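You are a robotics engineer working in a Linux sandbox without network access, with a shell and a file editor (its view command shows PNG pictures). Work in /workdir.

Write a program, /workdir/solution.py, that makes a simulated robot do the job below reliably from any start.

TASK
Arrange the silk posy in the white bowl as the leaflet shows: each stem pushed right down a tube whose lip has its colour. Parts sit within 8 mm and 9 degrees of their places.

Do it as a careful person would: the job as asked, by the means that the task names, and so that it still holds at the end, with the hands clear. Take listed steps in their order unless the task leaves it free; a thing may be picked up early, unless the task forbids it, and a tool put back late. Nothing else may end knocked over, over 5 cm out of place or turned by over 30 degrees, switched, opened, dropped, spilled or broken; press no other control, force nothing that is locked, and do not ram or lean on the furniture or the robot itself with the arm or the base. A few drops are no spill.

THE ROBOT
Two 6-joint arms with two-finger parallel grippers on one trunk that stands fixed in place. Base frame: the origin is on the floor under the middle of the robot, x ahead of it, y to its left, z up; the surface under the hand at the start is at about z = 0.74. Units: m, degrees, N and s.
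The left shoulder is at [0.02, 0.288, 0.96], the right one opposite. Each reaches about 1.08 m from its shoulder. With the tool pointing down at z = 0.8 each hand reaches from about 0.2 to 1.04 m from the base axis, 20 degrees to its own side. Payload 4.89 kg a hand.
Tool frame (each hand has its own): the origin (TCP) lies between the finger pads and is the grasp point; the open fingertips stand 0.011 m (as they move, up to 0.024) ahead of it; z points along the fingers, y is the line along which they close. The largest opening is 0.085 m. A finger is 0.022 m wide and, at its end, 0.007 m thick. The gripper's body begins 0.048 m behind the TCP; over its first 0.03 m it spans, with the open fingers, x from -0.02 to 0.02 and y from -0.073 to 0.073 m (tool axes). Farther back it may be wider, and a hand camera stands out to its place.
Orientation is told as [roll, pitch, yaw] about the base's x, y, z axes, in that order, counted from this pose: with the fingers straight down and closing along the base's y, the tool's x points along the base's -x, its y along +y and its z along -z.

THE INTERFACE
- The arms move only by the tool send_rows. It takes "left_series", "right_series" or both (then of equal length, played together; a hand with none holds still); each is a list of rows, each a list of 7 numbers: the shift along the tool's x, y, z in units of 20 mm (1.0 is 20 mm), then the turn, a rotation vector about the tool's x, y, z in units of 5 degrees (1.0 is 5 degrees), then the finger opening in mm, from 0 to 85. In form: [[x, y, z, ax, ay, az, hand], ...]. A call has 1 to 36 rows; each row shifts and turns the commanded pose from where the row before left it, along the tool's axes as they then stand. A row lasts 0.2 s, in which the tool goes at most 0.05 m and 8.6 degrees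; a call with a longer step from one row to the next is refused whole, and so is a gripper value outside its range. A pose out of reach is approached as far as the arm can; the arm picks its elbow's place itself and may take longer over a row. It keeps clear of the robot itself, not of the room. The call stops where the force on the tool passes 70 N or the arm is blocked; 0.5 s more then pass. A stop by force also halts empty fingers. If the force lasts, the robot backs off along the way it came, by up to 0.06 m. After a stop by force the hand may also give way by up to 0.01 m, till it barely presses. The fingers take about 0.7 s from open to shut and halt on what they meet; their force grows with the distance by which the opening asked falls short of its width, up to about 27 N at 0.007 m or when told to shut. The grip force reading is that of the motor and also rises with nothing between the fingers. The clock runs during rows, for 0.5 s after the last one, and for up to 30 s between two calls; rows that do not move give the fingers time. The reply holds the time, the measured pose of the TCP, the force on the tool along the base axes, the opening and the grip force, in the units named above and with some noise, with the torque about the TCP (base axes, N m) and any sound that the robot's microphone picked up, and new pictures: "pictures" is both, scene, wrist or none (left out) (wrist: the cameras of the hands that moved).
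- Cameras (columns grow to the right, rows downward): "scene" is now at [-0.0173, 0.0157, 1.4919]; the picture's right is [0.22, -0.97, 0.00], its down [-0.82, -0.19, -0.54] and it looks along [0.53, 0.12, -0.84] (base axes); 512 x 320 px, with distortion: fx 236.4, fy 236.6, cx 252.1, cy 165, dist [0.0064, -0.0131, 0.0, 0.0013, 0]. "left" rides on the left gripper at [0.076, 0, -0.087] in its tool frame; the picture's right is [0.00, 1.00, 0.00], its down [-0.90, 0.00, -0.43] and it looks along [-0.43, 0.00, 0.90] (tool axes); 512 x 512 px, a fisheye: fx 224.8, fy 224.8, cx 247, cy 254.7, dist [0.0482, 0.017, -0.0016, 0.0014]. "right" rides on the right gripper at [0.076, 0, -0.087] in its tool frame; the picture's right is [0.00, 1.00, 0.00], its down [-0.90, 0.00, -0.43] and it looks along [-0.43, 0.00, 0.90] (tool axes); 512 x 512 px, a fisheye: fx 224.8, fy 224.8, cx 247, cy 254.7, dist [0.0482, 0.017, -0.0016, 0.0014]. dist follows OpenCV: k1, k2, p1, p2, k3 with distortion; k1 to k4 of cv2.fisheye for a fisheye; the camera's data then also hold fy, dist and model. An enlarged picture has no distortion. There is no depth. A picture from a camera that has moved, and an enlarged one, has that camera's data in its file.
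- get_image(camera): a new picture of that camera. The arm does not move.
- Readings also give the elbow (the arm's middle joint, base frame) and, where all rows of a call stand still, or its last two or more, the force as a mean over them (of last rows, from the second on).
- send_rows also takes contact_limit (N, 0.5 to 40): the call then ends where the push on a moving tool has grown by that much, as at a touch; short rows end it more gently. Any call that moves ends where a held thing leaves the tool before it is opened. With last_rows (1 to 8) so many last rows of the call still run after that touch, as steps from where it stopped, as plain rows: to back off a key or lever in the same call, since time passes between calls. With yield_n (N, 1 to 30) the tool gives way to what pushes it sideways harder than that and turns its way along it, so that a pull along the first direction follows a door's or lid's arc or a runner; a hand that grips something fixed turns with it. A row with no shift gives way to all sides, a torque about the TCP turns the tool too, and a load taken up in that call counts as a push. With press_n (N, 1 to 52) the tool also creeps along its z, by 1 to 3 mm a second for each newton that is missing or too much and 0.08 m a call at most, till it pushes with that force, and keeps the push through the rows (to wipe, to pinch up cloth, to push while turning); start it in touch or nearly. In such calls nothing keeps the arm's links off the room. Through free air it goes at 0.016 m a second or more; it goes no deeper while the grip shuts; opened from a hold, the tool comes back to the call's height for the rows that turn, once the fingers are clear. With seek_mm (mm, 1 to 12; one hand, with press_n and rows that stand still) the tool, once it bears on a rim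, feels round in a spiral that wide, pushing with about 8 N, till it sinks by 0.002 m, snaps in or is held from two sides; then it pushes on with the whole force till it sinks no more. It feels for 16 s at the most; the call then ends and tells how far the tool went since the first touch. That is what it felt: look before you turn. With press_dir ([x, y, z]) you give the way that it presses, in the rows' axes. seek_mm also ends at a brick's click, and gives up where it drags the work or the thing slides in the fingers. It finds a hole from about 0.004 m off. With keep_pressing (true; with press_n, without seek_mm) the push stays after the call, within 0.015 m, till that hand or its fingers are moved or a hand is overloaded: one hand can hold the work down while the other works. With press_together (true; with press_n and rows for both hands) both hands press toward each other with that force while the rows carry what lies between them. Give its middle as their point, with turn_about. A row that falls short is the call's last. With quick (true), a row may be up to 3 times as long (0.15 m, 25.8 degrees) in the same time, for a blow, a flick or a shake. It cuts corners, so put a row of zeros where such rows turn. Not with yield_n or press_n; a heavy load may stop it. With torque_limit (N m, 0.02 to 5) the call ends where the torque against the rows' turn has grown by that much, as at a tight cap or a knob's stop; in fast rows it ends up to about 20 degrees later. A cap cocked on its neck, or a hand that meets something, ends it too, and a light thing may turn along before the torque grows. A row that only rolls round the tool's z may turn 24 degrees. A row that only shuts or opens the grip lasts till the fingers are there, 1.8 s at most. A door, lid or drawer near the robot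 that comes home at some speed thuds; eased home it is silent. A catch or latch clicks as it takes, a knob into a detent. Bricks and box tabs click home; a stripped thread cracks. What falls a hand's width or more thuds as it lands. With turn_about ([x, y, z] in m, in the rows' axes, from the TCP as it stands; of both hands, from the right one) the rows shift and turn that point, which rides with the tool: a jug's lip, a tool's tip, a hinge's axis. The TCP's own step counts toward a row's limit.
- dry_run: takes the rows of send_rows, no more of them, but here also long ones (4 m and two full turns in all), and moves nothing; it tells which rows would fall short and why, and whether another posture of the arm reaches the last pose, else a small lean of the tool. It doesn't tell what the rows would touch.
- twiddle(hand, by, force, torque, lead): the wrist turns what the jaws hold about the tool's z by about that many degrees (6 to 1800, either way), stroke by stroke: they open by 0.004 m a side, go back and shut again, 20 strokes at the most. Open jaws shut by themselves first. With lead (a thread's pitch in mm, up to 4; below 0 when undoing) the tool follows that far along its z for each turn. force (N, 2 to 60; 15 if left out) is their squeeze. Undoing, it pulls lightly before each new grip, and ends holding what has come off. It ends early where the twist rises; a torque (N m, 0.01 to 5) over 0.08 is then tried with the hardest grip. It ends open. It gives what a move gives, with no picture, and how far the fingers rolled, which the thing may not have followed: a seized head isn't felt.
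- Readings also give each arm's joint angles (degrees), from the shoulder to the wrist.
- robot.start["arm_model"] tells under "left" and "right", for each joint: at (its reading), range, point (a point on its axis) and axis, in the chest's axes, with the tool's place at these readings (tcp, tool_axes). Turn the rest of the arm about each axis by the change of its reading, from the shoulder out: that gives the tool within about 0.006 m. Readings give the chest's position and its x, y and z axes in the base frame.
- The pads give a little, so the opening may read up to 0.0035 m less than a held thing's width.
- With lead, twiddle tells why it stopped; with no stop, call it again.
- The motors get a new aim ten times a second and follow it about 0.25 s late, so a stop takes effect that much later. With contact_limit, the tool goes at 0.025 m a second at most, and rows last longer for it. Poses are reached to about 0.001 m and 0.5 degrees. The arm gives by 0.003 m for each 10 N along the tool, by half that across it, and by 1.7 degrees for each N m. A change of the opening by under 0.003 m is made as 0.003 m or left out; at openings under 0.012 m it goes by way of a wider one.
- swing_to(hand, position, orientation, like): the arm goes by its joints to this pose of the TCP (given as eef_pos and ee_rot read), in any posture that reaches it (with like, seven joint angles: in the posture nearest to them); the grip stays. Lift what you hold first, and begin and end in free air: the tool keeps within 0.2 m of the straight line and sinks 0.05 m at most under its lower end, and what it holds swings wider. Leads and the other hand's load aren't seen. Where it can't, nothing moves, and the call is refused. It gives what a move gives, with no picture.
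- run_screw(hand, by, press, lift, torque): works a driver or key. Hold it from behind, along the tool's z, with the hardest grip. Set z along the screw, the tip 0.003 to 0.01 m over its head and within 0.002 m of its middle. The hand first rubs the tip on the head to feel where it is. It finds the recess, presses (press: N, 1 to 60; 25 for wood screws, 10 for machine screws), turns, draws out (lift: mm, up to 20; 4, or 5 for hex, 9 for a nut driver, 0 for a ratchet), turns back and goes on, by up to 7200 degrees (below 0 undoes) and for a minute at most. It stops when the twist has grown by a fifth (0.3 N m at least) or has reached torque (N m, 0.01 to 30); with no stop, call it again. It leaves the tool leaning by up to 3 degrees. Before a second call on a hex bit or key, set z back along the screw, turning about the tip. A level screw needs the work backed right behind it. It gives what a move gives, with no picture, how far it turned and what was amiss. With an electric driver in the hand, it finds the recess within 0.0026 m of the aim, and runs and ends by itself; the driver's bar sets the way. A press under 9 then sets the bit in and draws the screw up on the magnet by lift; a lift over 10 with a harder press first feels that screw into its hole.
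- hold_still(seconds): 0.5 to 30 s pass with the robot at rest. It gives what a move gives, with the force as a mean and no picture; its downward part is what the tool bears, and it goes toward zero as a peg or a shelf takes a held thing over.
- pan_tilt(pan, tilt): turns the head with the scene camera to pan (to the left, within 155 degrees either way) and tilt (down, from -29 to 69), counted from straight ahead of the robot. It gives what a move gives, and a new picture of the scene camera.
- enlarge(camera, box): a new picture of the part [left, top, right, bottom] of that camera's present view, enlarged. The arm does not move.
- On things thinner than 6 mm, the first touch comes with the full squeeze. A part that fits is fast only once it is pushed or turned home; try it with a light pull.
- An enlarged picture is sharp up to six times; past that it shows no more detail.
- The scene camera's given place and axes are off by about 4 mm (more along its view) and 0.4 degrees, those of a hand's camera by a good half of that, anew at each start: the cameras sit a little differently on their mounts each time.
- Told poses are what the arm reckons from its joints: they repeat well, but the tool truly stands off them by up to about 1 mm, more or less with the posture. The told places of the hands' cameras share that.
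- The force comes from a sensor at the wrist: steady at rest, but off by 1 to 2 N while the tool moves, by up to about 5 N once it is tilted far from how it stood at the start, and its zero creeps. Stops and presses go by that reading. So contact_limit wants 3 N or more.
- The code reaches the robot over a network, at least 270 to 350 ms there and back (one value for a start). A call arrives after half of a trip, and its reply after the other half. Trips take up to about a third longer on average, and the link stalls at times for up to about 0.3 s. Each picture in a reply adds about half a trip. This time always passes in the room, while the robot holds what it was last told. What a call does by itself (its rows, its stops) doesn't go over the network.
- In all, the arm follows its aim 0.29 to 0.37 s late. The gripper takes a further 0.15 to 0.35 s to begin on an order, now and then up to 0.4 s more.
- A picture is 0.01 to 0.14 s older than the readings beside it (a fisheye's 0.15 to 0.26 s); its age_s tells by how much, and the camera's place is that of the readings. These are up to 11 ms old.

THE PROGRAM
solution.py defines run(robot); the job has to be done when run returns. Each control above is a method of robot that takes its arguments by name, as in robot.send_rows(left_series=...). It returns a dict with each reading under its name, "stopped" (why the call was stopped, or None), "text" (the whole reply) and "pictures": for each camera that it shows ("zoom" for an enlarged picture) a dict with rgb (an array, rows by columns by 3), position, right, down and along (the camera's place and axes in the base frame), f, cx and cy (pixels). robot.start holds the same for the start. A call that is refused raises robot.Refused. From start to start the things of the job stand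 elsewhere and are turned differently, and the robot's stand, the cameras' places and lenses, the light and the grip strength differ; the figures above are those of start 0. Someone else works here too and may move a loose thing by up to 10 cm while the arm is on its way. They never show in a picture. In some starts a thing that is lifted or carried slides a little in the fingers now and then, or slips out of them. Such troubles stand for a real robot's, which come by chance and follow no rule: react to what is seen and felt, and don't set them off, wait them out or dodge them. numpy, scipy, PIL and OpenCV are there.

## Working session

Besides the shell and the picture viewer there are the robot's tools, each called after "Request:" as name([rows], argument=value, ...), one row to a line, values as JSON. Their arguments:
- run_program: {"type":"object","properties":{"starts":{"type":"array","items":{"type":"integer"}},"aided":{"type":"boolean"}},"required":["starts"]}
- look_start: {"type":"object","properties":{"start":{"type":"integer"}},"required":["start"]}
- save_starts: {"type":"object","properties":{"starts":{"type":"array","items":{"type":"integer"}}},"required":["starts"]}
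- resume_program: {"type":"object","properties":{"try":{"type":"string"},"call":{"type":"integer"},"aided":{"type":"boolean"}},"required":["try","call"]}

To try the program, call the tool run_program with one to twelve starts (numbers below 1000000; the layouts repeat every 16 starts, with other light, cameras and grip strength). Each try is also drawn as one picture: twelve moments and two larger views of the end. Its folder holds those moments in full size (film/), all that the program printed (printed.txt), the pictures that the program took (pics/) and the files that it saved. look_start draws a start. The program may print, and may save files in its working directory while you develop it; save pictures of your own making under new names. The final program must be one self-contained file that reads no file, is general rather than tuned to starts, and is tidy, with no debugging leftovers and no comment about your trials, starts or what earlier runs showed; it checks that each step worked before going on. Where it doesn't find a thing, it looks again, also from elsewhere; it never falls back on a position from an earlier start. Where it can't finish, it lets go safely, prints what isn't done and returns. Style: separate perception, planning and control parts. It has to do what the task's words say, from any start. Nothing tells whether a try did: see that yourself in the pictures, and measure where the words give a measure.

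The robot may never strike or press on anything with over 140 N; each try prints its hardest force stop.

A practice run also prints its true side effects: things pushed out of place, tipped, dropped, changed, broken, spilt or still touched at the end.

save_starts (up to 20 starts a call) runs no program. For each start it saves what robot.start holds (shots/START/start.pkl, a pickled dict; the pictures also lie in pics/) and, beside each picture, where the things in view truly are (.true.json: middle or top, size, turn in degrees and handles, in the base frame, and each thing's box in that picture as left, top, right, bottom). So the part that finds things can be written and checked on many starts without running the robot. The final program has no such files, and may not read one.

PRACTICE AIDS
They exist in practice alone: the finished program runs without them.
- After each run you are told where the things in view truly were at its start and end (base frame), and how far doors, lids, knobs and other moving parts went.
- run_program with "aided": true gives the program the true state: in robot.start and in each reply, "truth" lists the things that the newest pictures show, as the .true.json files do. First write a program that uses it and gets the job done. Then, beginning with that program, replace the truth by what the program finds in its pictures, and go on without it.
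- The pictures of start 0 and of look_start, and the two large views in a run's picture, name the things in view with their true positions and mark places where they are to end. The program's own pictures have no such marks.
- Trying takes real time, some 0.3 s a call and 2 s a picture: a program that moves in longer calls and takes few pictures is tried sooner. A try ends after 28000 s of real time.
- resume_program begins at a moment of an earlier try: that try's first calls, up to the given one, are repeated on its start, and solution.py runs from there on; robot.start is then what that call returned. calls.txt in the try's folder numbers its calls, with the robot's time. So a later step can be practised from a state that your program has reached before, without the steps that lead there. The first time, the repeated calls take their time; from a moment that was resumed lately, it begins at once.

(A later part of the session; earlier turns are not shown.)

```bash
cd /workdir && cat src/d_control.py
```

```text
# =============================================================================
# Control
# =============================================================================

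PATIENCE = 8  # so many setbacks in a row end the job


class Trouble(Exception):
    """A step has not gone as planned."""


class Arm:
    """One arm with its hand and its camera."""

    def __init__(self, robot, side):
        self.robot, self.side, self.camera = robot, side, Camera()
        self.kinematics = Kinematics(robot.start["arm_model"][side], np.array(robot.start["chest position"]))
        self.lens = {key: robot.start["pictures"][side][key] for key in ("f", "cx", "cy")}
        self.rest = pose(frame(-UP, -X), [0.42, 0.62 if side == "left" else -0.5, 1.08])
        self.mate = None    # the other arm
        self.asked = WIDE   # the opening that the fingers are told
        self.held = None    # the stem in the hand, in the tool's axes
        self.read(robot.start)

    def read(self, reply):
        turned = Rotation.from_euler("xyz", reply[self.side + "_ee_rot"], degrees=True).as_matrix()
        self.pose = pose(turned @ frame(-UP, -X), np.array(reply[self.side + "_eef_pos"]))
        self.opening = reply[self.side + "_finger_gap"]

    @property
    def gap(self):
        return round(self.asked or self.opening, 3)

    @property
    def load(self):
        """The held stem in the base frame."""
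        return self.held.moved(self.pose)

    def distance_to(self, goal):
        return length(goal[:3, 3] - self.pose[:3, 3])

    def send(self, rows, **options):
        """Plays the rows, and tells whether they were stopped."""
        rows = [[*map(float, row), 1000.0 * self.asked] for row in rows]
        for start in range(0, len(rows), 36):
            try:
                reply = self.robot.send_rows(**{self.side + "_series": rows[start:start + 36]}, **options)
            except self.robot.Refused as refusal:
                raise Trouble(f"a move of the {self.side} hand was refused: {refusal}") from refusal
            self.read(reply)
            if reply["stopped"]:
                return True
        return False

    def follow(self, poses, **options):
        steps = np.linalg.inv(poses[:-1]) @ poses[1:]
        rows = np.hstack([steps[:, :3, 3] / 0.02, Rotation.from_matrix(steps[:, :3, :3]).as_rotvec(degrees=True) / 5])
        stopped = self.send([*rows, np.zeros(6)], **options)
        if self.held and stopped:
            self.send(np.zeros((2, 6)))
        if self.held and self.opening < 0.002:
            name, self.held = self.held.kind.name, None
            raise Trouble(f"the {name} has slipped out of the {self.side} hand")
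        return stopped

    def move(self, goal, stride=0.04):
        """Goes straight to the goal through free air."""
        if self.follow(self.kinematics.between(self.pose, goal, stride)) or self.distance_to(goal) > 0.004:
            raise Trouble(f"the {self.side} hand has not reached its goal")

    def touches(self, goal, stride=0.004, force=5):
        """Goes straight towards the goal, and tells whether something has stopped it."""
        return self.follow(self.kinematics.between(self.pose, goal, stride), contact_limit=force)

    def set_fingers(self, gap):
        self.asked = min(gap, WIDE)
        self.send(np.zeros((3, 6)))

    def let_go(self, gap):
        self.held = None
        self.set_fingers(gap)

    def picture(self, points):
        """An enlarged picture of the part of the camera's view that holds the points."""
        rays = unit(within(self.pose, points) - CAMERA_PLACE) @ CAMERA_AXES
        pixels = unit(rays[:, :2]) * np.arccos(rays[:, 2:]) * self.lens["f"] + [self.lens["cx"], self.lens["cy"]]
        half = np.clip(np.ptp(pixels, axis=0).max() / 2 + 8, 60, 130)
        middle = np.clip((pixels.min(0) + pixels.max(0)) / 2, half + 1, 511 - half)
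        box = [int(edge) for edge in (*(middle - half), *(middle + half))]
        return self.robot.enlarge(camera=self.side, box=box)["pictures"]["zoom"]


def around(points, margin):
    """The points together with a margin to all sides."""
    return (np.atleast_2d(points)[:, None] + margin * np.vstack([np.eye(3), -np.eye(3)])).reshape(-1, 3)


class Florist:
    """Does the job, stem by stem."""

    def __init__(self, robot):
        self.arms = left, right = Arm(robot, "left"), Arm(robot, "right")
        left.mate, right.mate = right, left
        self.scene, self.calibrated = Scene(), False

    # ----- getting about -----

    def obstacles(self, arm, but=None):
        stems = self.scene.posy() + [stem for stem in self.scene.loose if stem is not but]
        return Obstacles(self.scene, stems + ([arm.mate.load] if arm.mate.held else []), body_of(arm.mate, arm.mate.pose))

    def travel(self, arm, goal, gap=None):
        arm.asked = gap or arm.asked
        way = plan_way(arm, goal, self.obstacles(arm))
        if way is None:
            raise Trouble(f"there is no free way for the {arm.side} hand")
        for corner in way:
            arm.move(corner)

    def park(self, arm):
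        if arm.distance_to(arm.rest) > 0.01:
            self.travel(arm, arm.rest)

    # ----- looking -----

    def look(self, arm, points):
        view = View(arm.picture(points), arm.camera)
        for each in self.arms:
            view.cover_with_hand(each.pose, each.opening)
        view.cover_with_heads(self.scene.posy())
        return view

    def look_from(self, arm, viewpoints, points):
        views = []
        for viewpoint in viewpoints:
            self.travel(arm, viewpoint, WIDE)
            views.append(self.look(arm, points))
        return views

    def look_closely(self, arm, stem):
        self.park(arm.mate)
        return self.look_from(arm, plan_looks(arm, stem, self.obstacles(arm, but=stem)), around(stem.ends, 0.035))

    def survey(self):
        """Views of the whole table from above."""
        views = []
        for arm, rows in zip(self.arms, ((0.62, 0.44, 0.26), (-0.28, -0.1, 0.08))):
            self.park(arm.mate)
            pictures = []
            for x, y in [(0.42, y) for y in rows] + [(0.62, y) for y in rows[::-1]]:
                self.travel(arm, pose(frame(-UP, -X), [x + CAMERA_PLACE[0], y, 1.06]), WIDE)
                pictures.append(arm.picture(grid([x - 0.19, x + 0.22], [y], [TABLE]).reshape(-1, 3)))
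            if not arm.camera.cast.any():
                arm.camera.cast = colour_cast(pictures)
            views += [View(picture, arm.camera) for picture in pictures]
        return views

    def calibrate(self):
        """Learns how the cameras sit on the hands, from the lips of the empty bowl."""
        views, middle = [], self.scene.bowl.centre + 0.07 * UP
        for arm, side in zip(self.arms[::-1], (-1, 1)):
            self.park(arm.mate)
            for yaw, pitch, distance in ((0, 0, 0.26), (-100 * side, 0, 0.19), (70 * side, 0, 0.19), (0, -20, 0.19)):
                axes = turn(UP, yaw) @ turn(Y, pitch) @ frame(-UP, -X)
                goal = pose(axes, middle - axes @ (distance * unit([-0.2, 0, 1]) + CAMERA_PLACE))
                if arm.kinematics.slack(goal) > 0 and self.obstacles(arm).room_for_arm(arm, goal, WIDE) > 0.015:
                    views += self.look_from(arm, [goal], around(middle, 0.085))
        bowl = calibrate(views, [arm.camera for arm in self.arms], self.scene.bowl)
        if bowl is None:
            raise Trouble("the lips in the bowl do not show")
        self.scene.bowl, self.calibrated = bowl, True

    def take_stock(self):
        """Finds everything on the table anew."""
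        scene, views = self.scene, self.survey()
        rough = search_bowl(views)
        if scene.bowl:
            rough.yaw += 90 * round((scene.bowl.yaw - rough.yaw) / 90)
        scene.bowl, scene.leaflet = rough, find_leaflet(views)
        if not self.calibrated:
            self.calibrate()
        for view in views:
            view.remount()
            view.cover_with_heads(scene.posy())
        scene.bowl = refine_bowl(views, scene.bowl) or scene.bowl
        scene.table, scene.leaflet, scene.blocks = find_table(views), find_leaflet(views), find_blocks(views)
        scene.clutter = find_clutter(views, scene)
        found = find_stems(views, scene, ndimage.binary_dilation(scene.table, iterations=12))
        scene.loose = [stem for kind in KINDS
                       for stem in [s for s in found if s.kind is kind][:len(scene.free_tubes(kind))]]

    def inspect(self, arm, stem):
        """Measures a loose stem and its neighbours from close by."""
        views = self.look_closely(arm, stem)
        for each in self.scene.loose:
            if each is stem or sum(view.shows(each.at(np.array([0, each.kind.head]))).all() for view in views) >= 2:
                seen = measure_stem(views, each, self.scene) if len(views) >= 2 else None
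                if seen:
                    each.tip, each.axis = seen.tip, seen.axis
                elif each is stem:
                    raise Trouble(f"the {stem.kind.name} is no longer where it was")

    def measure_hold(self, holder):
        """Measures with both cameras how the stem sits in the holder's hand."""
        stem = holder.load
        views = [self.look(arm, around(stem.at(np.array([0, stem.kind.head])), 0.02)) for arm in self.arms]
        seen = measure_held(views, stem)
        if seen is None:
            raise Trouble(f"the {stem.kind.name} does not show in the {holder.side} hand")
        holder.held = seen.moved(np.linalg.inv(holder.pose))

    def review(self, arm, tubes, views):
        """Takes those tubes off the filled ones whose stems show neither in the views nor on a closer look."""
        for tube in sorted(tubes):
            stem = self.scene.bowl.seated(tube)
            if not is_seated(views, stem) and not is_seated(self.look_closely(arm, stem), stem):
                self.scene.filled.remove(tube)
        if not self.scene.filled >= tubes:
            raise Trouble("a stem does not stand in its tube")

    def review_posy(self):
        arm = min(self.arms, key=lambda arm: length(self.scene.bowl.centre - arm.kinematics.base))
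        self.park(arm.mate)
        views = self.look_from(arm, plan_round(arm, self.scene), around(self.scene.bowl.centre + 0.14 * UP, 0.13))
        self.scene.bowl = refine_bowl(views, self.scene.bowl) or self.scene.bowl
        self.review(arm, set(self.scene.filled), views)

    # ----- handling a stem -----

    def choose_grip(self):
        """The next grip, planned on a close look at its stem."""
        scene, inspected = self.scene, []
        while grip := plan_job(self.arms, scene):
            if grip.stem in inspected:
                return grip
            with self.attempt(grip):
                self.inspect(grip.arm, grip.stem)
            inspected.append(grip.stem)
            closer = plan_grip(grip.arm, grip.stem, scene, [stem for stem in scene.loose if stem is not grip.stem])
            if closer and closer.cost < min(grip.cost + 2, AWKWARD):
                return closer
        raise Trouble(f"no {scene.next_kind().name} is to be had")

    @contextmanager
    def attempt(self, grip):
        """Keeps a grip in mind if it leads to trouble, so that another one is preferred next time."""
        self.scene.failures.append(grip.pose)
        yield
        self.scene.failures.pop()

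    def grip(self, grip):
        """Closes a hand on a stem. False, with the hand drawn back, if it has not got it."""
        arm, start = grip.arm, backed(grip.pose, APPROACH)
        self.travel(arm, start, grip.gap)
        arm.move(backed(grip.pose, 0.045))
        if not arm.touches(grip.pose) or arm.distance_to(grip.pose) < 0.003:
            held = grip.stem.moved(np.linalg.inv(arm.pose))
            arm.set_fingers(0)
            if 0.45 * width_held(held) < arm.opening < width_held(held) + 0.004:
                arm.held = held
                return True
            arm.set_fingers(max(grip.gap, arm.opening + 0.006))
        arm.move(start, 0.015)
        return False

    def pick(self, grip):
        arm, name = grip.arm, grip.stem.kind.name
        self.park(arm.mate)
        if not self.grip(grip):
            raise Trouble(f"the {arm.side} hand has not got the {name}")
        if arm.touches(shifted(grip.pose, grip.lift * 0.03), force=12):
            arm.touches(grip.pose)
            arm.let_go(grip.gap)
            arm.move(backed(arm.pose, APPROACH), 0.015)
            raise Trouble(f"the {name} does not come free")
        self.scene.loose.remove(grip.stem)
        arm.move(shifted(grip.pose, grip.lift * LIFT), 0.025)

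    def show(self, holder):
        """Brings the hands together and measures the hold."""
        self.park(holder.mate)
        meeting = plan_meeting(holder, self.scene)
        if meeting is None:
            raise Trouble("there is no room for the hands to meet")
        self.travel(holder, meeting[0])
        self.travel(holder.mate, meeting[1], WIDE)
        self.measure_hold(holder)

    def hand_over(self, giver):
        """Has the other hand take the stem by its head, and returns the arm that holds it then."""
        grip = plan_take(giver, self.scene)
        if grip is None or not self.grip(grip):
            return giver
        giver.let_go(0.022)
        giver.move(backed(giver.pose, 0.09), 0.02)
        giver.set_fingers(WIDE)
        self.measure_hold(grip.arm)
        return grip.arm

    def insert(self, arm):
        """Pushes the held stem right down a tube and lets go. False if it is still in the hand."""
        scene = self.scene
        self.park(arm.mate)
        plan = plan_insertion(arm, arm.held, scene)
        if plan is None:
            raise Trouble(f"the {arm.side} hand cannot bring the {arm.held.kind.name} to a tube")
        tube, roll = plan

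        def at_depth(depth):
            seated = scene.bowl.seated(tube)
            return shifted(tool_poses(arm.held, seated, np.array([roll]))[0], seated.axis * (TUBE_DEPTH - depth))

        above = shifted(at_depth(-HOVER), 0.04 * UP)
        self.travel(arm, above)
        view = self.look(arm, around(scene.bowl.centre + 0.07 * UP, 0.07))
        view.cover_with_heads([arm.load])
        bowl = refine_bowl([view], scene.bowl)
        if bowl is None:
            raise Trouble("the bowl is no longer where it was")
        scene.bowl = bowl
        if has_shifted(self.look(arm, around(arm.load.at(np.array([0, arm.held.kind.bare])), 0.01)), arm.load):
            return False
        if arm.touches(at_depth(-HOVER), 0.005) or not self.push_home(arm, at_depth, tube):
            arm.move(at_depth(-HOVER), 0.004)
            arm.move(above, 0.015)
            return False
        arm.let_go(arm.opening + RELEASE)
        scene.filled.add(tube)
        arm.move(backed(arm.pose, APPROACH), 0.01)
        self.review(arm, {tube}, [self.look(arm, around(scene.bowl.seated(tube).ends, 0.03))])
        return True

    def push_home(self, arm, at_depth, tube):
        """Pushes the stem into the tube below it, and tells whether it has met the tube's bottom."""
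        arm.move(at_depth(-0.005), 0.003)
        touched = (arm.touches(at_depth(TUBE_DEPTH - 0.006), 0.002, 7)
                   or arm.touches(at_depth(TUBE_DEPTH + 0.005), 0.001, 5))
        depth = (at_depth(0) - arm.pose)[:3, 3] @ self.scene.bowl.tube(tube)[1]
        return touched and abs(depth - TUBE_DEPTH) < 0.004 and not has_shifted(self.look(arm, around(arm.load.at(np.array([0.02, arm.held.kind.bare])), 0.01)), arm.load)

    def put_down(self, arm):
        """Lays the held stem on a free place of the table."""
        self.park(arm.mate)
        goal = plan_put_down(arm, self.scene)
        if goal is None:
            raise Trouble(f"there is no free place for the {arm.held.kind.name}")
        self.travel(arm, shifted(goal, UP * APPROACH))
        arm.touches(goal, force=4)
        self.scene.loose.append(arm.load)
        arm.let_go(arm.opening + RELEASE)
        arm.move(backed(arm.pose, APPROACH), 0.015)

    def place_next(self):
        """Puts one more stem into the bowl, or else lays one down where it is easier to take."""
        grip = self.choose_grip()
        arm, kind = grip.arm, grip.stem.kind
        with self.attempt(grip):
            self.pick(grip)
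            for _ in range(4):
                if kind is not self.scene.next_kind() or (kind is LEAF and not is_ready(arm.held)):
                    return self.put_down(arm)
                self.show(arm)
                if kind is not LEAF and not is_ready(arm.held):
                    arm = self.hand_over(arm)
                if is_ready(arm.held) and self.insert(arm):
                    return None
            raise Trouble(f"the {kind.name} does not go into its tube")

    # ----- the whole job -----

    def free_hands(self):
        for arm in self.arms:
            if arm.held:
                self.put_down(arm)

    def arrange(self):
        """Fills the tubes and checks the posy. True if all stems stand in their tubes."""
        in_doubt, setbacks, most = True, 0, 0
        while setbacks < PATIENCE:
            try:
                if in_doubt:
                    self.free_hands()
                    self.take_stock()
                    in_doubt = False
                if self.scene.next_kind() is None:
                    self.review_posy()
                    return True
                self.place_next()
            except Trouble as trouble:
                print(f"Looking again: {trouble}.")
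                in_doubt = True
            setbacks = 0 if len(self.scene.filled) > most else setbacks + (1 if in_doubt else 0.5)
            most = max(most, len(self.scene.filled))
        return False

    def withdraw(self):
        """Lets go of what is still held and takes the hands away from the table."""
        for step in (self.free_hands, lambda: self.park(self.arms[0]), lambda: self.park(self.arms[1])):
            try:
                step()
            except Trouble as trouble:
                print(f"While withdrawing: {trouble}.")


def run(robot):
    florist = Florist(robot)
    done = florist.arrange()
    florist.withdraw()
    missing = [f"{len(tubes)} x {kind.name}" for kind in KINDS if (tubes := florist.scene.free_tubes(kind))]
    print("The posy is arranged." if done else f"Not done: {', '.join(missing) or 'the last check of the posy'}.")
```

```bash
cd /workdir && cat src/c_planning.py
```

```text
# =============================================================================
# Planning
# =============================================================================

CAMERA_PLACE = np.array([0.076, 0, -0.087])  # in the tool's axes
CAMERA_AXES = frame([-0.43, 0, 0.9], Y)
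CAMERA_SIGHT = unit([-0.12, 0, 1])           # where it sees well past the fingers
APPROACH = 0.07                              # from so far back the hand comes straight on
LIFT = 0.16                                  # so far it carries a stem straight off
WIDE = 0.085                                 # the largest opening
RELEASE = 0.014                              # by so much the fingers open to let go
HOVER = 0.014                                # of the tip over the lip, before it goes in
AWKWARD = 6.5                                # the cost of a grip that is better avoided
ROLLS = np.arange(0, 360, 10)


class Kinematics:
    """The joint angles and the links of one arm, for poses of its tool."""

    def __init__(self, model, chest):
        moving = [0, 1, 3, 4, 5, 6]
        points, axes, self.readings, self.limits = (np.array(model[k])[moving] for k in ("point", "axis", "at", "range"))
        tool = pose(np.array(model["tool_axes"]).T, model["tcp"] + chest)
        points, fingers, side = points + chest, tool[:3, 2], axes[1]
        self.base = points[0]
        self.upper, self.fore = length(np.cross(np.diff(points[1:4], axis=0), side))
        self.hand = (tool[:3, 3] - points[4]) @ fingers
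        wrist = tool[:3, 3] - self.hand * fingers
        self.link, self.offset = length(wrist - points[4]), (wrist - self.base) @ side
        self.signs = np.sign(dot(axes, np.array([UP, side, side, side, np.cross(fingers, side), fingers])))
        self.zero = self.solve(tool)[0]

    def solve(self, poses):
        """The arm's angles, and the places of its elbow, the end of its forearm and its wrist joints."""
        x, y, z, place = np.moveaxis(poses[..., :3, :], -1, 0)
        wrist = place - self.hand * z - self.base
        bearing = np.arctan2(wrist[..., 1], wrist[..., 0]) - np.arcsin(np.clip(self.offset / length(wrist[..., :2]), -1, 1))
        out = heading(np.degrees(bearing))
        side = np.cross(UP, out)
        link = unit(np.cross(z, side))
        end = wrist - self.link * link - self.offset * side
        bend = np.arccos(np.clip((dot(end, end) - self.upper ** 2 - self.fore ** 2) / (2 * self.upper * self.fore), -1, 1))
        lean = (np.arctan2(dot(end, out), end[..., 2])
                - np.arctan2(self.fore * np.sin(bend), self.upper + self.fore * np.cos(bend)))
        angles = [bearing, lean, bend, np.pi / 2 - np.arctan2(link[..., 2], dot(link, out)) - lean - bend,
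                  np.arcsin(np.clip(dot(z, side), -1, 1)), np.arctan2(dot(y, link), -dot(x, link))]
        elbow = self.upper * (out * np.sin(lean)[..., None] + UP * np.cos(lean)[..., None])
        return np.degrees(np.stack(angles, -1)), self.base + np.stack([elbow, end, end + self.offset * side, wrist], -2)

    def joints(self, poses):
        joints = self.readings + self.signs * (self.solve(poses)[0] - self.zero)
        joints[..., 5] = (joints[..., 5] + 180) % 360 - 180
        return joints

    def slack(self, poses):
        """By about how many degrees the arm keeps off its limits and its singular postures."""
        angles, places = self.solve(poses)
        joints = self.joints(poses)
        return np.min([np.minimum(joints - self.limits[:, 0], self.limits[:, 1] - joints).min(-1) - 4,
                       angles[..., 2] - 14, 68 - np.abs(angles[..., 4]),
                       400 * (length((places[..., 3, :] - self.base)[..., :2]) - 0.18)], 0)

    def strain(self, poses):
        """The cost of a pose for the arm."""
        slack = self.slack(poses)
        return np.where(slack > 0, ramp(slack, 15, 0) ** 2 + (tilt(poses) / 45) ** 2, np.inf)

    def spheres(self, poses):
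        """Spheres round the links, from the shoulder to the hand."""
        elbow, end, link, wrist = np.moveaxis(self.solve(poses)[1], -2, 0)
        centres = [self.base + (elbow - self.base) * share + link - end for share in np.linspace(0, 1, 6)]
        centres += [elbow + (end - elbow) * share for share in np.linspace(0, 1, 6)] + [link, wrist]
        centres += [backed(poses, distance)[..., :3, 3] for distance in (0.19, 0.15)]
        return np.stack(centres, -2), np.array([0.1] + [0.075] * 6 + [0.06] * 7 + [0.05] * 2)

    def between(self, start, goal, stride=0.04):
        """Poses on a straight way, with the last joint turning evenly inside its range."""
        first, last = self.joints(np.array([start, goal]))[:, 5]
        count = int(length(goal[:3, 3] - start[:3, 3]) / stride) + 1
        while True:
            share = np.linspace(0, 1, count + 1)
            blend = start + (goal - start) * share[:, None, None]
            poses = pose(frame(blend[:, :3, 2], X + 0.3 * UP), blend[:, :3, 3])
            roll = self.signs[5] * (first + (last - first) * share - self.joints(poses)[:, 5])
            poses = poses @ pose(turn(UP, roll[:, None]), np.zeros(3))
            largest = np.degrees(Rotation.from_matrix((np.linalg.inv(poses[:-1]) @ poses[1:])[:, :3, :3]).magnitude().max())
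            if largest < 8 or count > 90:
                return poses
            count = int(count * largest / 8) + 1


@cache
def hand_points(gap):
    """Points all over the outside of the hand, in the tool's axes."""
    points = []
    for low, high in hand_boxes(gap):
        counts = np.ceil((high - low) / (0.011 if high[2] > 0 else 0.027)).astype(int) + 1
        box = grid(*map(np.linspace, low, high, counts)).reshape(-1, 3)
        points.append(box[box_distance(box, low, high) > -1e-6])
    return np.vstack(points)


def body_of(arm, tool):
    """Spheres that fill an arm and its hand, with the tool at that pose."""
    points = carried(tool, hand_points(arm.gap))
    return [arm.kinematics.spheres(tool), (points, np.full(len(points), 0.004))]


def parked_mate(arm):
    return body_of(arm.mate, arm.mate.rest)


class Obstacles:
    """The fixed things of a scene, together with some stems and the body of the other arm."""

    def __init__(self, scene, stems=(), body=(), solid=True):
        self.scene, self.solid = scene, solid
        parts = [spheres_of(stems), *body]
        if solid and scene.bowl:
            parts.append((scene.bowl.lips(), np.full(len(TUBES), 0.007)))
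        if solid and scene.clutter is not None:
            parts.append((scene.clutter + 0.04 * UP, np.full(len(scene.clutter), 0.03)))
        self.centres, self.radii = (np.concatenate(part) for part in zip(*parts))

    def solid_distance(self, points, table=True):
        if not self.solid:
            return np.ones(points.shape[:-1])
        scene, height = self.scene, points[..., 2]
        distances = [np.maximum(points[..., 0] - 0.15, height - 0.88)] + [height - TABLE] * table
        for block in scene.blocks:
            top = np.array([BLOCK_HALF, BLOCK_HALF, BLOCK_TOP - TABLE])
            distances.append(box_distance(block.local(points), -top, top))
        if scene.leaflet:
            local = scene.leaflet.local(points)
            distances.append(np.max([local @ LEAFLET_FACE, np.abs(local[..., 1]) - LEAFLET_WIDTH / 2, height - LEAFLET_TOP], 0))
        if scene.bowl:
            radius = length((points - scene.bowl.centre)[..., :2])
            flare = np.interp(height, [TABLE, 0.755, 0.775, BOWL_RIM], [0.058, 0.072, 0.08, BOWL_RADIUS])
            distances.append(np.maximum(radius - flare, height - 0.808))
        return np.min(distances, 0)

    def near(self, points, reach):
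        low, high = points.reshape(-1, 3).min(0), points.reshape(-1, 3).max(0)
        keep = box_distance(self.centres, low, high) < reach + self.radii
        return self.centres[keep], self.radii[keep]

    def room_for_spheres(self, centres, radii, table=True):
        """The least distance from each set of spheres to the obstacles."""
        others, sizes = self.near(centres, 0.07 + radii.max())
        apart = (length(centres[..., None, :] - others) - sizes).min(-1, initial=1)
        return (np.minimum(self.solid_distance(centres, table), apart) - radii).min(-1)

    def room_for_hand(self, poses, gap, approach=0.0):
        """The least distance from the hand to the obstacles, also while it comes on from behind."""
        points = carried(poses, hand_points(gap))
        centres, radii = self.near(points, 0.03 + approach)
        local, room = within(poses, centres), self.solid_distance(points).min(-1)
        for low, high in hand_boxes(gap):
            room = np.minimum(room, (box_distance(local, low - approach * UP, high) - radii).min(-1, initial=1))
        return room

    def room_for_arm(self, arm, poses, gap, approach=0.0):
        centres, radii = arm.kinematics.spheres(poses)
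        links = self.room_for_spheres(centres[..., 2:, :], radii[2:])
        return np.minimum(self.room_for_hand(poses, gap, approach), links - 0.005)


def crowding(room, least, enough):
    """The cost of a clearance: nothing where it is enough, 4 at the least that will do."""
    return np.where(room >= least, 4 * ramp(room, enough, least) ** 2, np.inf)


def cheapest(costs, surcharge, batch=100):
    """The index and the cost of the best choice. Surcharges are dear to compute, so they are asked
    for only while they can still matter."""
    order, best = np.argsort(costs), (None, np.inf)
    for start in range(0, np.isfinite(costs).sum(), batch):
        part = order[start:start + batch]
        if costs[part[0]] >= best[1]:
            break
        totals = costs[part] + surcharge(part)
        if totals.min() < best[1]:
            best = part[totals.argmin()], totals.min()
    return best


# ----- ways and viewpoints ---------------------------------------------------

def plan_way(arm, goal, obstacles):
    """The corners of a free way to the goal, or None."""
    def room(poses):
        result = obstacles.room_for_arm(arm, poses, arm.gap)
        if arm.held:
            centres, radii = arm.held.spheres()
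            result = np.minimum(result, obstacles.room_for_spheres(carried(poses, centres), radii))
        return result

    def along(corners):
        return np.vstack([arm.kinematics.between(a, b, 0.025) for a, b in zip([arm.pose] + corners, corners)])

    def surcharge(part):
        poses = along(ways[part[0]])
        if arm.kinematics.slack(poses).min() < min(0, slack_at_ends - 1):
            return np.inf
        return crowding(room(poses).min(), min(0.008, room_at_ends - 0.003), room_at_ends - 0.002)

    ends = np.array([arm.pose, goal])
    room_at_ends, slack_at_ends = min(room(ends).min(), 0.03), arm.kinematics.slack(ends).min()
    straight, ways = along([goal]), [[goal]]
    for height, pull, shares in product((0.93, 0.99, 1.05, 1.11, 1.18), (0, 0.12), product((0, 0.3), (0.7, 1))):
        corners = straight[np.round(np.array(shares) * (len(straight) - 1)).astype(int)]
        inward = unit((arm.rest - corners)[:, :3, 3] * [1, 1, 0])
        corners = shifted(corners, UP * np.maximum(height - corners[:, 2:3, 3], 0) + pull * inward)
        ways.append([corner for corner in corners if length((ends - corner)[:, :3, 3]).min() > 0.005] + [goal])
    lengths = [length(np.diff(np.array([arm.pose] + way)[:, :3, 3], axis=0)).sum() + 0.1 * len(way) for way in ways]
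    index, _ = cheapest(2 * np.array(lengths), surcharge, 1)
    return None if index is None else ways[index]


def plan_viewpoint(arm, target, sight, obstacles, after, distances=(0.23, 0.28, 0.34)):
    """A pose from which the arm's camera looks at the target in that direction, or None."""
    axes = frame(sight, heading(ROLLS[::2])) @ frame(CAMERA_SIGHT, X).T
    poses = np.vstack([pose(axes, target - sight * distance - axes @ CAMERA_PLACE) for distance in distances])
    roll = np.abs(arm.kinematics.joints(poses)[:, 5] - arm.kinematics.joints(after)[5])
    costs = arm.kinematics.strain(poses) + roll / 150 + np.repeat(distances, len(axes)) * 15
    index, _ = cheapest(costs, lambda part: crowding(obstacles.room_for_arm(arm, poses[part], WIDE), 0.02, 0.04), 20)
    return None if index is None else poses[index]


def plan_looks(arm, stem, obstacles):
    """Up to three viewpoints that show a loose stem well, from different sides."""
    line = stem.at(np.linspace(0, stem.kind.length, 8))
    target, lean = line.mean(0), 0.75 if stem.is_upright else 0.5
    sights = [-UP] + [unit(lean * heading(bearing) - UP) for bearing in range(0, 360, 45)]
    rays = line[:, None] - np.array(sights)[:, None, None] * np.arange(0.012, 0.2, 0.008)[:, None]
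    seen = (obstacles.room_for_spheres(rays, np.zeros(1)) > 0).mean(1)
    across = unit(np.cross(sights, stem.axis))
    merit, looks = seen + 0.01 * np.cross(sights, stem.axis)[:, 2] ** 2, []
    while len(looks) < 3 and merit.max() > 0.02:
        index = merit.argmax()
        look = plan_viewpoint(arm, target, sights[index], obstacles, looks[-1] if looks else arm.pose)
        merit[index] = 0
        if look is not None:
            looks.append(look)
            merit = np.minimum(merit, seen * (0.1 + angle_between(across, across[index]) / 60))
    return looks


def plan_round(arm, scene):
    """Viewpoints that together show all of the posy."""
    obstacles, looks = Obstacles(scene, scene.posy() + scene.loose, parked_mate(arm)), []
    for sight in [-UP] + [unit(0.5 * heading(bearing) - UP) for bearing in (0, 90, 180, 270)]:
        look = plan_viewpoint(arm, scene.bowl.centre + 0.14 * UP, sight, obstacles, looks[-1] if looks else arm.pose)
        looks += [] if look is None else [look]
    return looks


# ----- gripping a stem -------------------------------------------------------

@dataclass
class Grip:
    """How a hand is to take a stem."""
    arm: object
    stem: Stem
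    pose: np.ndarray
    gap: float               # the opening with which it comes
    cost: float = 0.0
    lift: np.ndarray = None  # the direction in which it leaves


def hold(kind, place, slant, depth):
    """A stem in the tool's axes: the fingers hold it at that place, at that depth and at that angle."""
    to_tip = X * np.sin(np.radians(slant)) + UP * np.cos(np.radians(slant))
    return Stem(kind, UP * depth + to_tip * place, -to_tip)


def head_hold(kind, slant):
    return hold(kind, kind.head, slant, 0.01)


def setting_hold(kind, depth=0.021):
    """The hold for putting a stem in. A flower is held by its head, which leaves room for its
    neighbours. The blades of a leaf sprig give no firm hold, so that is held by its stick."""
    return hold(kind, 0.048, kind.slant, depth) if kind is LEAF else head_hold(kind, kind.slant)


def place_held(held):
    """The place along a held stem that lies between the fingertips."""
    return (0.012 * UP - held.tip) @ held.axis


def is_by_head(held):
    return place_held(held) > held.kind.bare


def is_ready(held):
    """Whether a stem can be put in as it is held."""
    if held.kind is LEAF:
        return 0.044 < place_held(held) < LEAF.bare and angle_between(held.axis, setting_hold(LEAF).axis) < 15
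    return is_by_head(held)


def width_held(held):
    return held.kind.width if is_by_head(held) else 2 * STICK_RADIUS


def frame_of(stem):
    return pose(frame(stem.axis, np.cross(stem.axis, UP + 0.001 * X)), stem.tip)


def tool_poses(held, stem, rolls=ROLLS):
    """The poses of the tool, rolled about the stem, in which what it holds lies where the stem does."""
    rolled = frame_of(stem) @ pose(turn(UP, rolls[:, None]), np.zeros(3))
    return rolled @ np.linalg.inv(pose(frame(held.axis, Y), held.tip))


def grip_choices(kind):
    """All holds of a kind of stem, each with its opening and its cost."""
    for slant, spare in product((12, 20, 28, 38, 50, 60, 72, 82, 98, -20, -38, -60, -82, -98), (0.02, 0.009)):
        cost = abs(slant - kind.slant) / 12 + 1.5 * (spare < 0.02) + 3.5 * (kind is LEAF)
        yield head_hold(kind, slant), kind.width + spare, cost
    for depth, gap in product((0.013, 0.016, 0.0185, 0.0205, 0.0225), (0.02, 0.014, 0.01)):
        cost = ((depth - 0.013) / 0.008) ** 2 + ((0.02 - gap) / 0.008) ** 2
        if kind is LEAF and depth > 0.018:
            yield setting_hold(kind, depth), gap, cost - 0.4
        for place, slant in product(np.arange(kind.bare - 0.013, 0.008, -0.01), (58, 70, 82, 94, 106, -58, -70, -82, -94, -106)):
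            if (kind.head - place) * np.sin(np.radians(abs(slant))) > kind.width / 2 + 0.012:
                in_the_way = abs(slant) < 80 and not (slant == 70 and kind.head - place > 0.058)
                handy = ((place - kind.head + 0.06) / 0.025) ** 2 + 0.4 * (slant < 0) + 2.5 * in_the_way
                yield hold(kind, place, slant, depth), gap, cost + (3 + 0.3 * handy if kind is LEAF else handy)


@cache
def grip_table(kind):
    """The tool's poses in a stem's own axes for all holds and rolls, with their openings and costs."""
    holds, gaps, costs = zip(*grip_choices(kind))
    stem = Stem(kind, np.zeros(3), X)
    poses = np.linalg.inv(frame_of(stem)) @ np.vstack([tool_poses(held, stem) for held in holds])
    return poses, np.repeat(gaps, len(ROLLS)), np.repeat(costs, len(ROLLS))


def plan_lift(grip, fixed, loose):
    """The direction in which the stem comes away most freely, and the cost of that."""
    steps = np.concatenate([np.arange(0, 0.03, 0.003), np.linspace(0.03, LIFT, 12)])
    centres, radii = grip.stem.spheres()
    ways = [grip.stem.axis] if grip.stem.is_upright else [UP] + [
        unit(UP + slope * heading(bearing)) for slope in (0.45, 1.1) for bearing in range(0, 360, 30)]

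    def cost(index):
        shifts = steps[:, None] * ways[index]
        poses, total = shifted(grip.pose, shifts), 0
        for obstacles, weight in ((fixed, 2500), (loose, 1200)):
            for room in (obstacles.room_for_spheres(centres + shifts[:, None], radii),
                         obstacles.room_for_hand(poses, grip.gap)):
                total += weight * max(min(room[0], 0.003) - room.min() - 0.0005, 0)
        return total + (np.inf if grip.arm.kinematics.slack(poses[-1]) < -2 else 0)

    index, total = cheapest(angle_between(np.array(ways), ways[0]) / 40, lambda part: [cost(i) for i in part], 1)
    return ways[index or 0], total


def plan_grip(arm, stem, scene, neighbours, tubes=()):
    """The best grip of a loose stem among its neighbours, once those tubes are filled too; or None."""
    poses, gaps, costs = grip_table(stem.kind)
    poses = frame_of(stem) @ poses
    lowest = (poses[:, 2, 3] + 0.0245 * poses[:, 2, 2] - 0.011 * np.abs(poses[:, 2, 0])
              - (gaps / 2 + 0.007) * np.abs(poses[:, 2, 1]))
    keep = (tilt(poses) < 55) & (lowest > TABLE + 0.0005)
    poses, gaps = poses[keep], gaps[keep]
    costs = costs[keep] + arm.kinematics.strain(poses) + (tilt(poses) / 45) ** 2
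    costs[arm.kinematics.slack(backed(poses, APPROACH)) < 0] = np.inf
    for failure in scene.failures:
        alike = ramp(length((poses - failure)[:, :3, 3]), 0.03, 0) * ramp(length((poses - failure)[:, :3, :3]).max(1), 0.7, 0)
        costs += 1.5 * alike
    fixed = Obstacles(scene, scene.posy(tubes) + [other for other in neighbours if other.is_upright], parked_mate(arm))
    loose = Obstacles(scene, neighbours, solid=False)

    def surcharge(part):
        result = np.zeros(len(part))
        for gap in set(gaps[part]):
            same = poses[part][gaps[part] == gap]
            firm, soft = fixed.room_for_arm(arm, same, gap, APPROACH), loose.room_for_hand(same, gap, APPROACH)
            result[gaps[part] == gap] = crowding(firm, 0.0005, 0.0035) + 800 * np.maximum(0.003 - soft, 0)
        return result

    index, cost = cheapest(costs, surcharge)
    if index is None:
        return None
    grip = Grip(arm, stem, poses[index], gaps[index])
    grip.lift, lifting = plan_lift(grip, fixed, loose)
    grip.cost = cost + lifting
    return grip if np.isfinite(grip.cost) else None


def plan_job(arms, scene):
    """The grip of the stem that is to be taken next, or None. That is one of the kind whose turn it
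    is, unless another one has to be put out of the way first."""
    def best_grip(stem, alone=False, tubes=()):
        neighbours = [] if alone else [other for other in scene.loose if other is not stem]
        grips = [grip for arm in arms if (grip := plan_grip(arm, stem, scene, neighbours, tubes))]
        for grip in grips:
            keeps_it = kind is LEAF or is_ready(stem.moved(np.linalg.inv(grip.pose)))
            grip.cost += 3 * (stem.kind is kind and (grip.arm if keeps_it else grip.arm.mate) not in able)
        return min(grips, key=lambda grip: grip.cost + length(stem.head - grip.arm.kinematics.base), default=None)

    def cost(grip):
        return grip.cost if grip else np.inf

    def gets_shut_in(stem):
        if length(stem.at(np.linspace(0, stem.kind.length, 5))[:, :2] - scene.bowl.centre[:2]).min() > 0.19:
            return False
        later = cost(best_grip(stem, True, scene.free_tubes(kind)))
        return later > AWKWARD and later > cost(best_grip(stem, True)) + 1.5

    def apart(a, b):
        return length(a.spheres()[0][:, None] - b.spheres()[0]).min()

    kind = scene.next_kind()
    able = [arm for arm in arms if plan_insertion(arm, setting_hold(kind), scene)]
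    wanted = [stem for stem in scene.loose if gets_shut_in(stem)] or [s for s in scene.loose if s.kind is kind]
    best = min(map(best_grip, wanted), key=cost, default=None)
    if cost(best) > AWKWARD:
        hemmed = [stem for stem in wanted if cost(best_grip(stem, True)) < cost(best) - 2]
        for stem, other in sorted(product(hemmed, scene.loose), key=lambda pair: apart(*pair)):
            if other not in wanted and apart(stem, other) < 0.1 and cost(grip := best_grip(other)) < cost(best) - 2:
                return grip
    return best


# ----- handing over, putting in and putting down -----------------------------

def plan_meeting(holder, scene):
    """Poses in which the holder shows its stem and the other hand looks at it from the side, or None.
    From there that hand can take the head, if the stem is to be handed over."""
    helper, held, kind = holder.mate, holder.held, holder.held.kind
    side = np.sign((holder if is_by_head(held) else helper).kinematics.base[1])
    view = hold(kind, kind.head - 0.06, 90, 0.02) if is_by_head(held) else head_hold(kind, 38)
    now, choices, costs = held.moved(holder.pose).head, [], []
    for x, y, z, lean, quarter in product((0.44, 0.52), np.arange(-0.18, 0.5, 0.06), (0.91, 0.97, 1.03), (35, 50), (90, -90)):
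        head, axis = np.array([x, y, z]), turn(X, -side * lean) @ UP
        stem = Stem(kind, head - axis * kind.head, axis)
        poses = [tool_poses(held, stem), backed(tool_poses(view, stem, ROLLS + quarter), 0.09)]
        if not is_ready(held):
            poses += [backed(poses[0], 0.09), tool_poses(setting_hold(kind), stem, ROLLS + quarter)]
        choices.append(np.stack(poses, 1))
        over_bowl = ramp(length(stem.at(0.06)[:2] - scene.bowl.centre[:2]), 0.24, 0.12)
        far = ramp(max(length(head - arm.kinematics.base) for arm in (holder, helper)), 0.85, 1.05)
        costs.append(np.full(len(ROLLS), 2 * length(head - now) + 5 * z - 3 * x + 3 * over_bowl + 2 * far))
    choices, costs, arms = np.vstack(choices), np.concatenate(costs), [holder, helper] * 2
    for arm, poses in zip(arms, np.swapaxes(choices, 0, 1)):
        costs += arm.kinematics.strain(poses) * 2 / choices.shape[1]
    obstacles = Obstacles(scene, scene.posy() + scene.loose)
    centres, radii = held.spheres()

    def between_arms(choice):
        """The room that the helper has beside the holder's links, and the holder beside the parked helper."""
        links = Obstacles(scene, body=[holder.kinematics.spheres(pose) for pose in choice[::2]], solid=False)
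        return min(links.room_for_arm(helper, choice[1::2], WIDE).min(),
                   Obstacles(scene, body=body_of(holder, choice[0]), solid=False).room_for_arm(helper, choice[1], WIDE),
                   parked.room_for_arm(holder, choice[0], holder.gap))

    def surcharge(part):
        rooms = [obstacles.room_for_arm(arm, poses, WIDE) for arm, poses in zip(arms, np.swapaxes(choices[part], 0, 1))]
        rooms.append(obstacles.room_for_spheres(carried(choices[part, 0], centres), radii))
        return crowding(np.min(rooms, 0), 0.015, 0.04) + crowding(np.array([*map(between_arms, choices[part])]), 0.008, 0.025)

    parked = Obstacles(scene, body=parked_mate(holder), solid=False)
    index, _ = cheapest(costs, surcharge, 20)
    return None if index is None else choices[index, :2]


def plan_take(giver, scene):
    """The other hand's grip on the head of the stem that the giver holds by the stick, or None."""
    taker, stem = giver.mate, giver.held.moved(giver.pose)
    kind, gap = stem.kind, stem.kind.width + 0.022
    poses = tool_poses(setting_hold(kind), stem)
    costs = (taker.kinematics.strain(poses) + taker.kinematics.strain(backed(poses, APPROACH))
             + (angle_between(poses[:, :3, 1], taker.pose[:3, 1]) / 30) ** 2)
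    obstacles = Obstacles(scene, scene.posy() + scene.loose, body_of(giver, giver.pose))

    def surcharge(part):
        rooms = [obstacles.room_for_arm(taker, poses[part], opening, APPROACH) for opening in (gap, kind.width)]
        return crowding(np.min(rooms, 0), 0.001, 0.006)

    index, _ = cheapest(costs, surcharge)
    return None if index is None else Grip(taker, stem, poses[index], gap)


def plan_insertion(arm, held, scene):
    """A free tube for a stem that is held like that, and the tool's roll about it there; or None.
    The tubes that are farthest from the other arm come first."""
    kind = held.kind
    obstacles, rolls, options = Obstacles(scene, scene.posy() + scene.loose, parked_mate(arm)), np.arange(0, 360, 5), []
    for tube in scene.free_tubes(kind):
        seated = scene.bowl.seated(tube)
        poses = tool_poses(held, seated, rolls)
        above = shifted(poses, seated.axis * (TUBE_DEPTH + HOVER))
        ends = [poses, above, shifted(above, UP * 0.04), backed(poses, APPROACH)]
        room = np.minimum(obstacles.room_for_arm(arm, poses, width_held(held) + RELEASE, APPROACH),
                          obstacles.room_for_arm(arm, above, width_held(held)))
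        wraps = np.ptp([arm.kinematics.joints(end)[:, 5] for end in ends], axis=0) > 90
        lip = scene.bowl.tube(tube)[0]
        sight = np.linspace(lip, carried(above, CAMERA_PLACE[None])[:, 0], 25, axis=1)[:, 4:]
        costs = (np.max([arm.kinematics.strain(end) for end in ends], 0) + crowding(room, 0.001, 0.008)
                 + (obstacles.room_for_spheres(sight, np.zeros(1)) < 0.002) - 12 * length(lip - arm.mate.kinematics.base))
        options += [(cost, tube, roll) for cost, roll in zip(costs[~wraps], rolls[~wraps]) if np.isfinite(cost)]
    return min(options)[1:] if options else None


def plan_put_down(arm, scene):
    """A pose in which the held stem lies at a free place of the table, or None."""
    held, kind = arm.held, arm.held.kind
    inside = ndimage.binary_erosion(scene.table, iterations=12)
    heads = np.repeat(CELLS[::8, ::8][inside[::8, ::8]], 12, 0) + UP * kind.width / 2
    rise = (kind.width / 2 - STICK_RADIUS) / kind.head
    axes = unit(heading(np.arange(len(heads)) * 30.0) + UP * rise)
    line = heads[:, None] - axes[:, None] * np.linspace(0, kind.head, 5)[:, None]
    costs = (3 * length(heads - held.moved(arm.pose).head) + 3 * ramp(np.abs(heads[:, 1]), 0.3, 0.5)
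             + crowding(length(line - scene.bowl.centre).min(1), 0.17, 0.24)
             + np.where(inside[cell_of(line)].all(1), 0, np.inf))
    obstacles, chosen = Obstacles(scene, scene.posy(range(len(TUBES))) + scene.loose, parked_mate(arm)), {}

    def surcharge(part):
        total = crowding(obstacles.room_for_spheres(line[part], np.zeros(1), table=False), 0.03, 0.07)
        for i, index in enumerate(part):
            if np.isfinite(total[i]):
                poses = tool_poses(held, Stem(kind, line[index, -1], axes[index]))
                poses = poses[tilt(poses) < tilt(poses).min() + 12]
                fingertips = carried(poses, hand_points(arm.gap + RELEASE))[..., 2].min(1)
                poses = shifted(poses, UP * np.maximum(TABLE + 0.004 - fingertips, 0.003)[:, None])
                cost = (arm.kinematics.strain(poses) + arm.kinematics.strain(shifted(poses, UP * APPROACH))
                        + crowding(obstacles.room_for_arm(arm, poses, arm.gap + RELEASE, APPROACH), 0.002, 0.004))
                total[i] += cost.min()
                chosen[index] = poses[cost.argmin()]
        return total

    return chosen.get(cheapest(costs, surcharge)[0])
```

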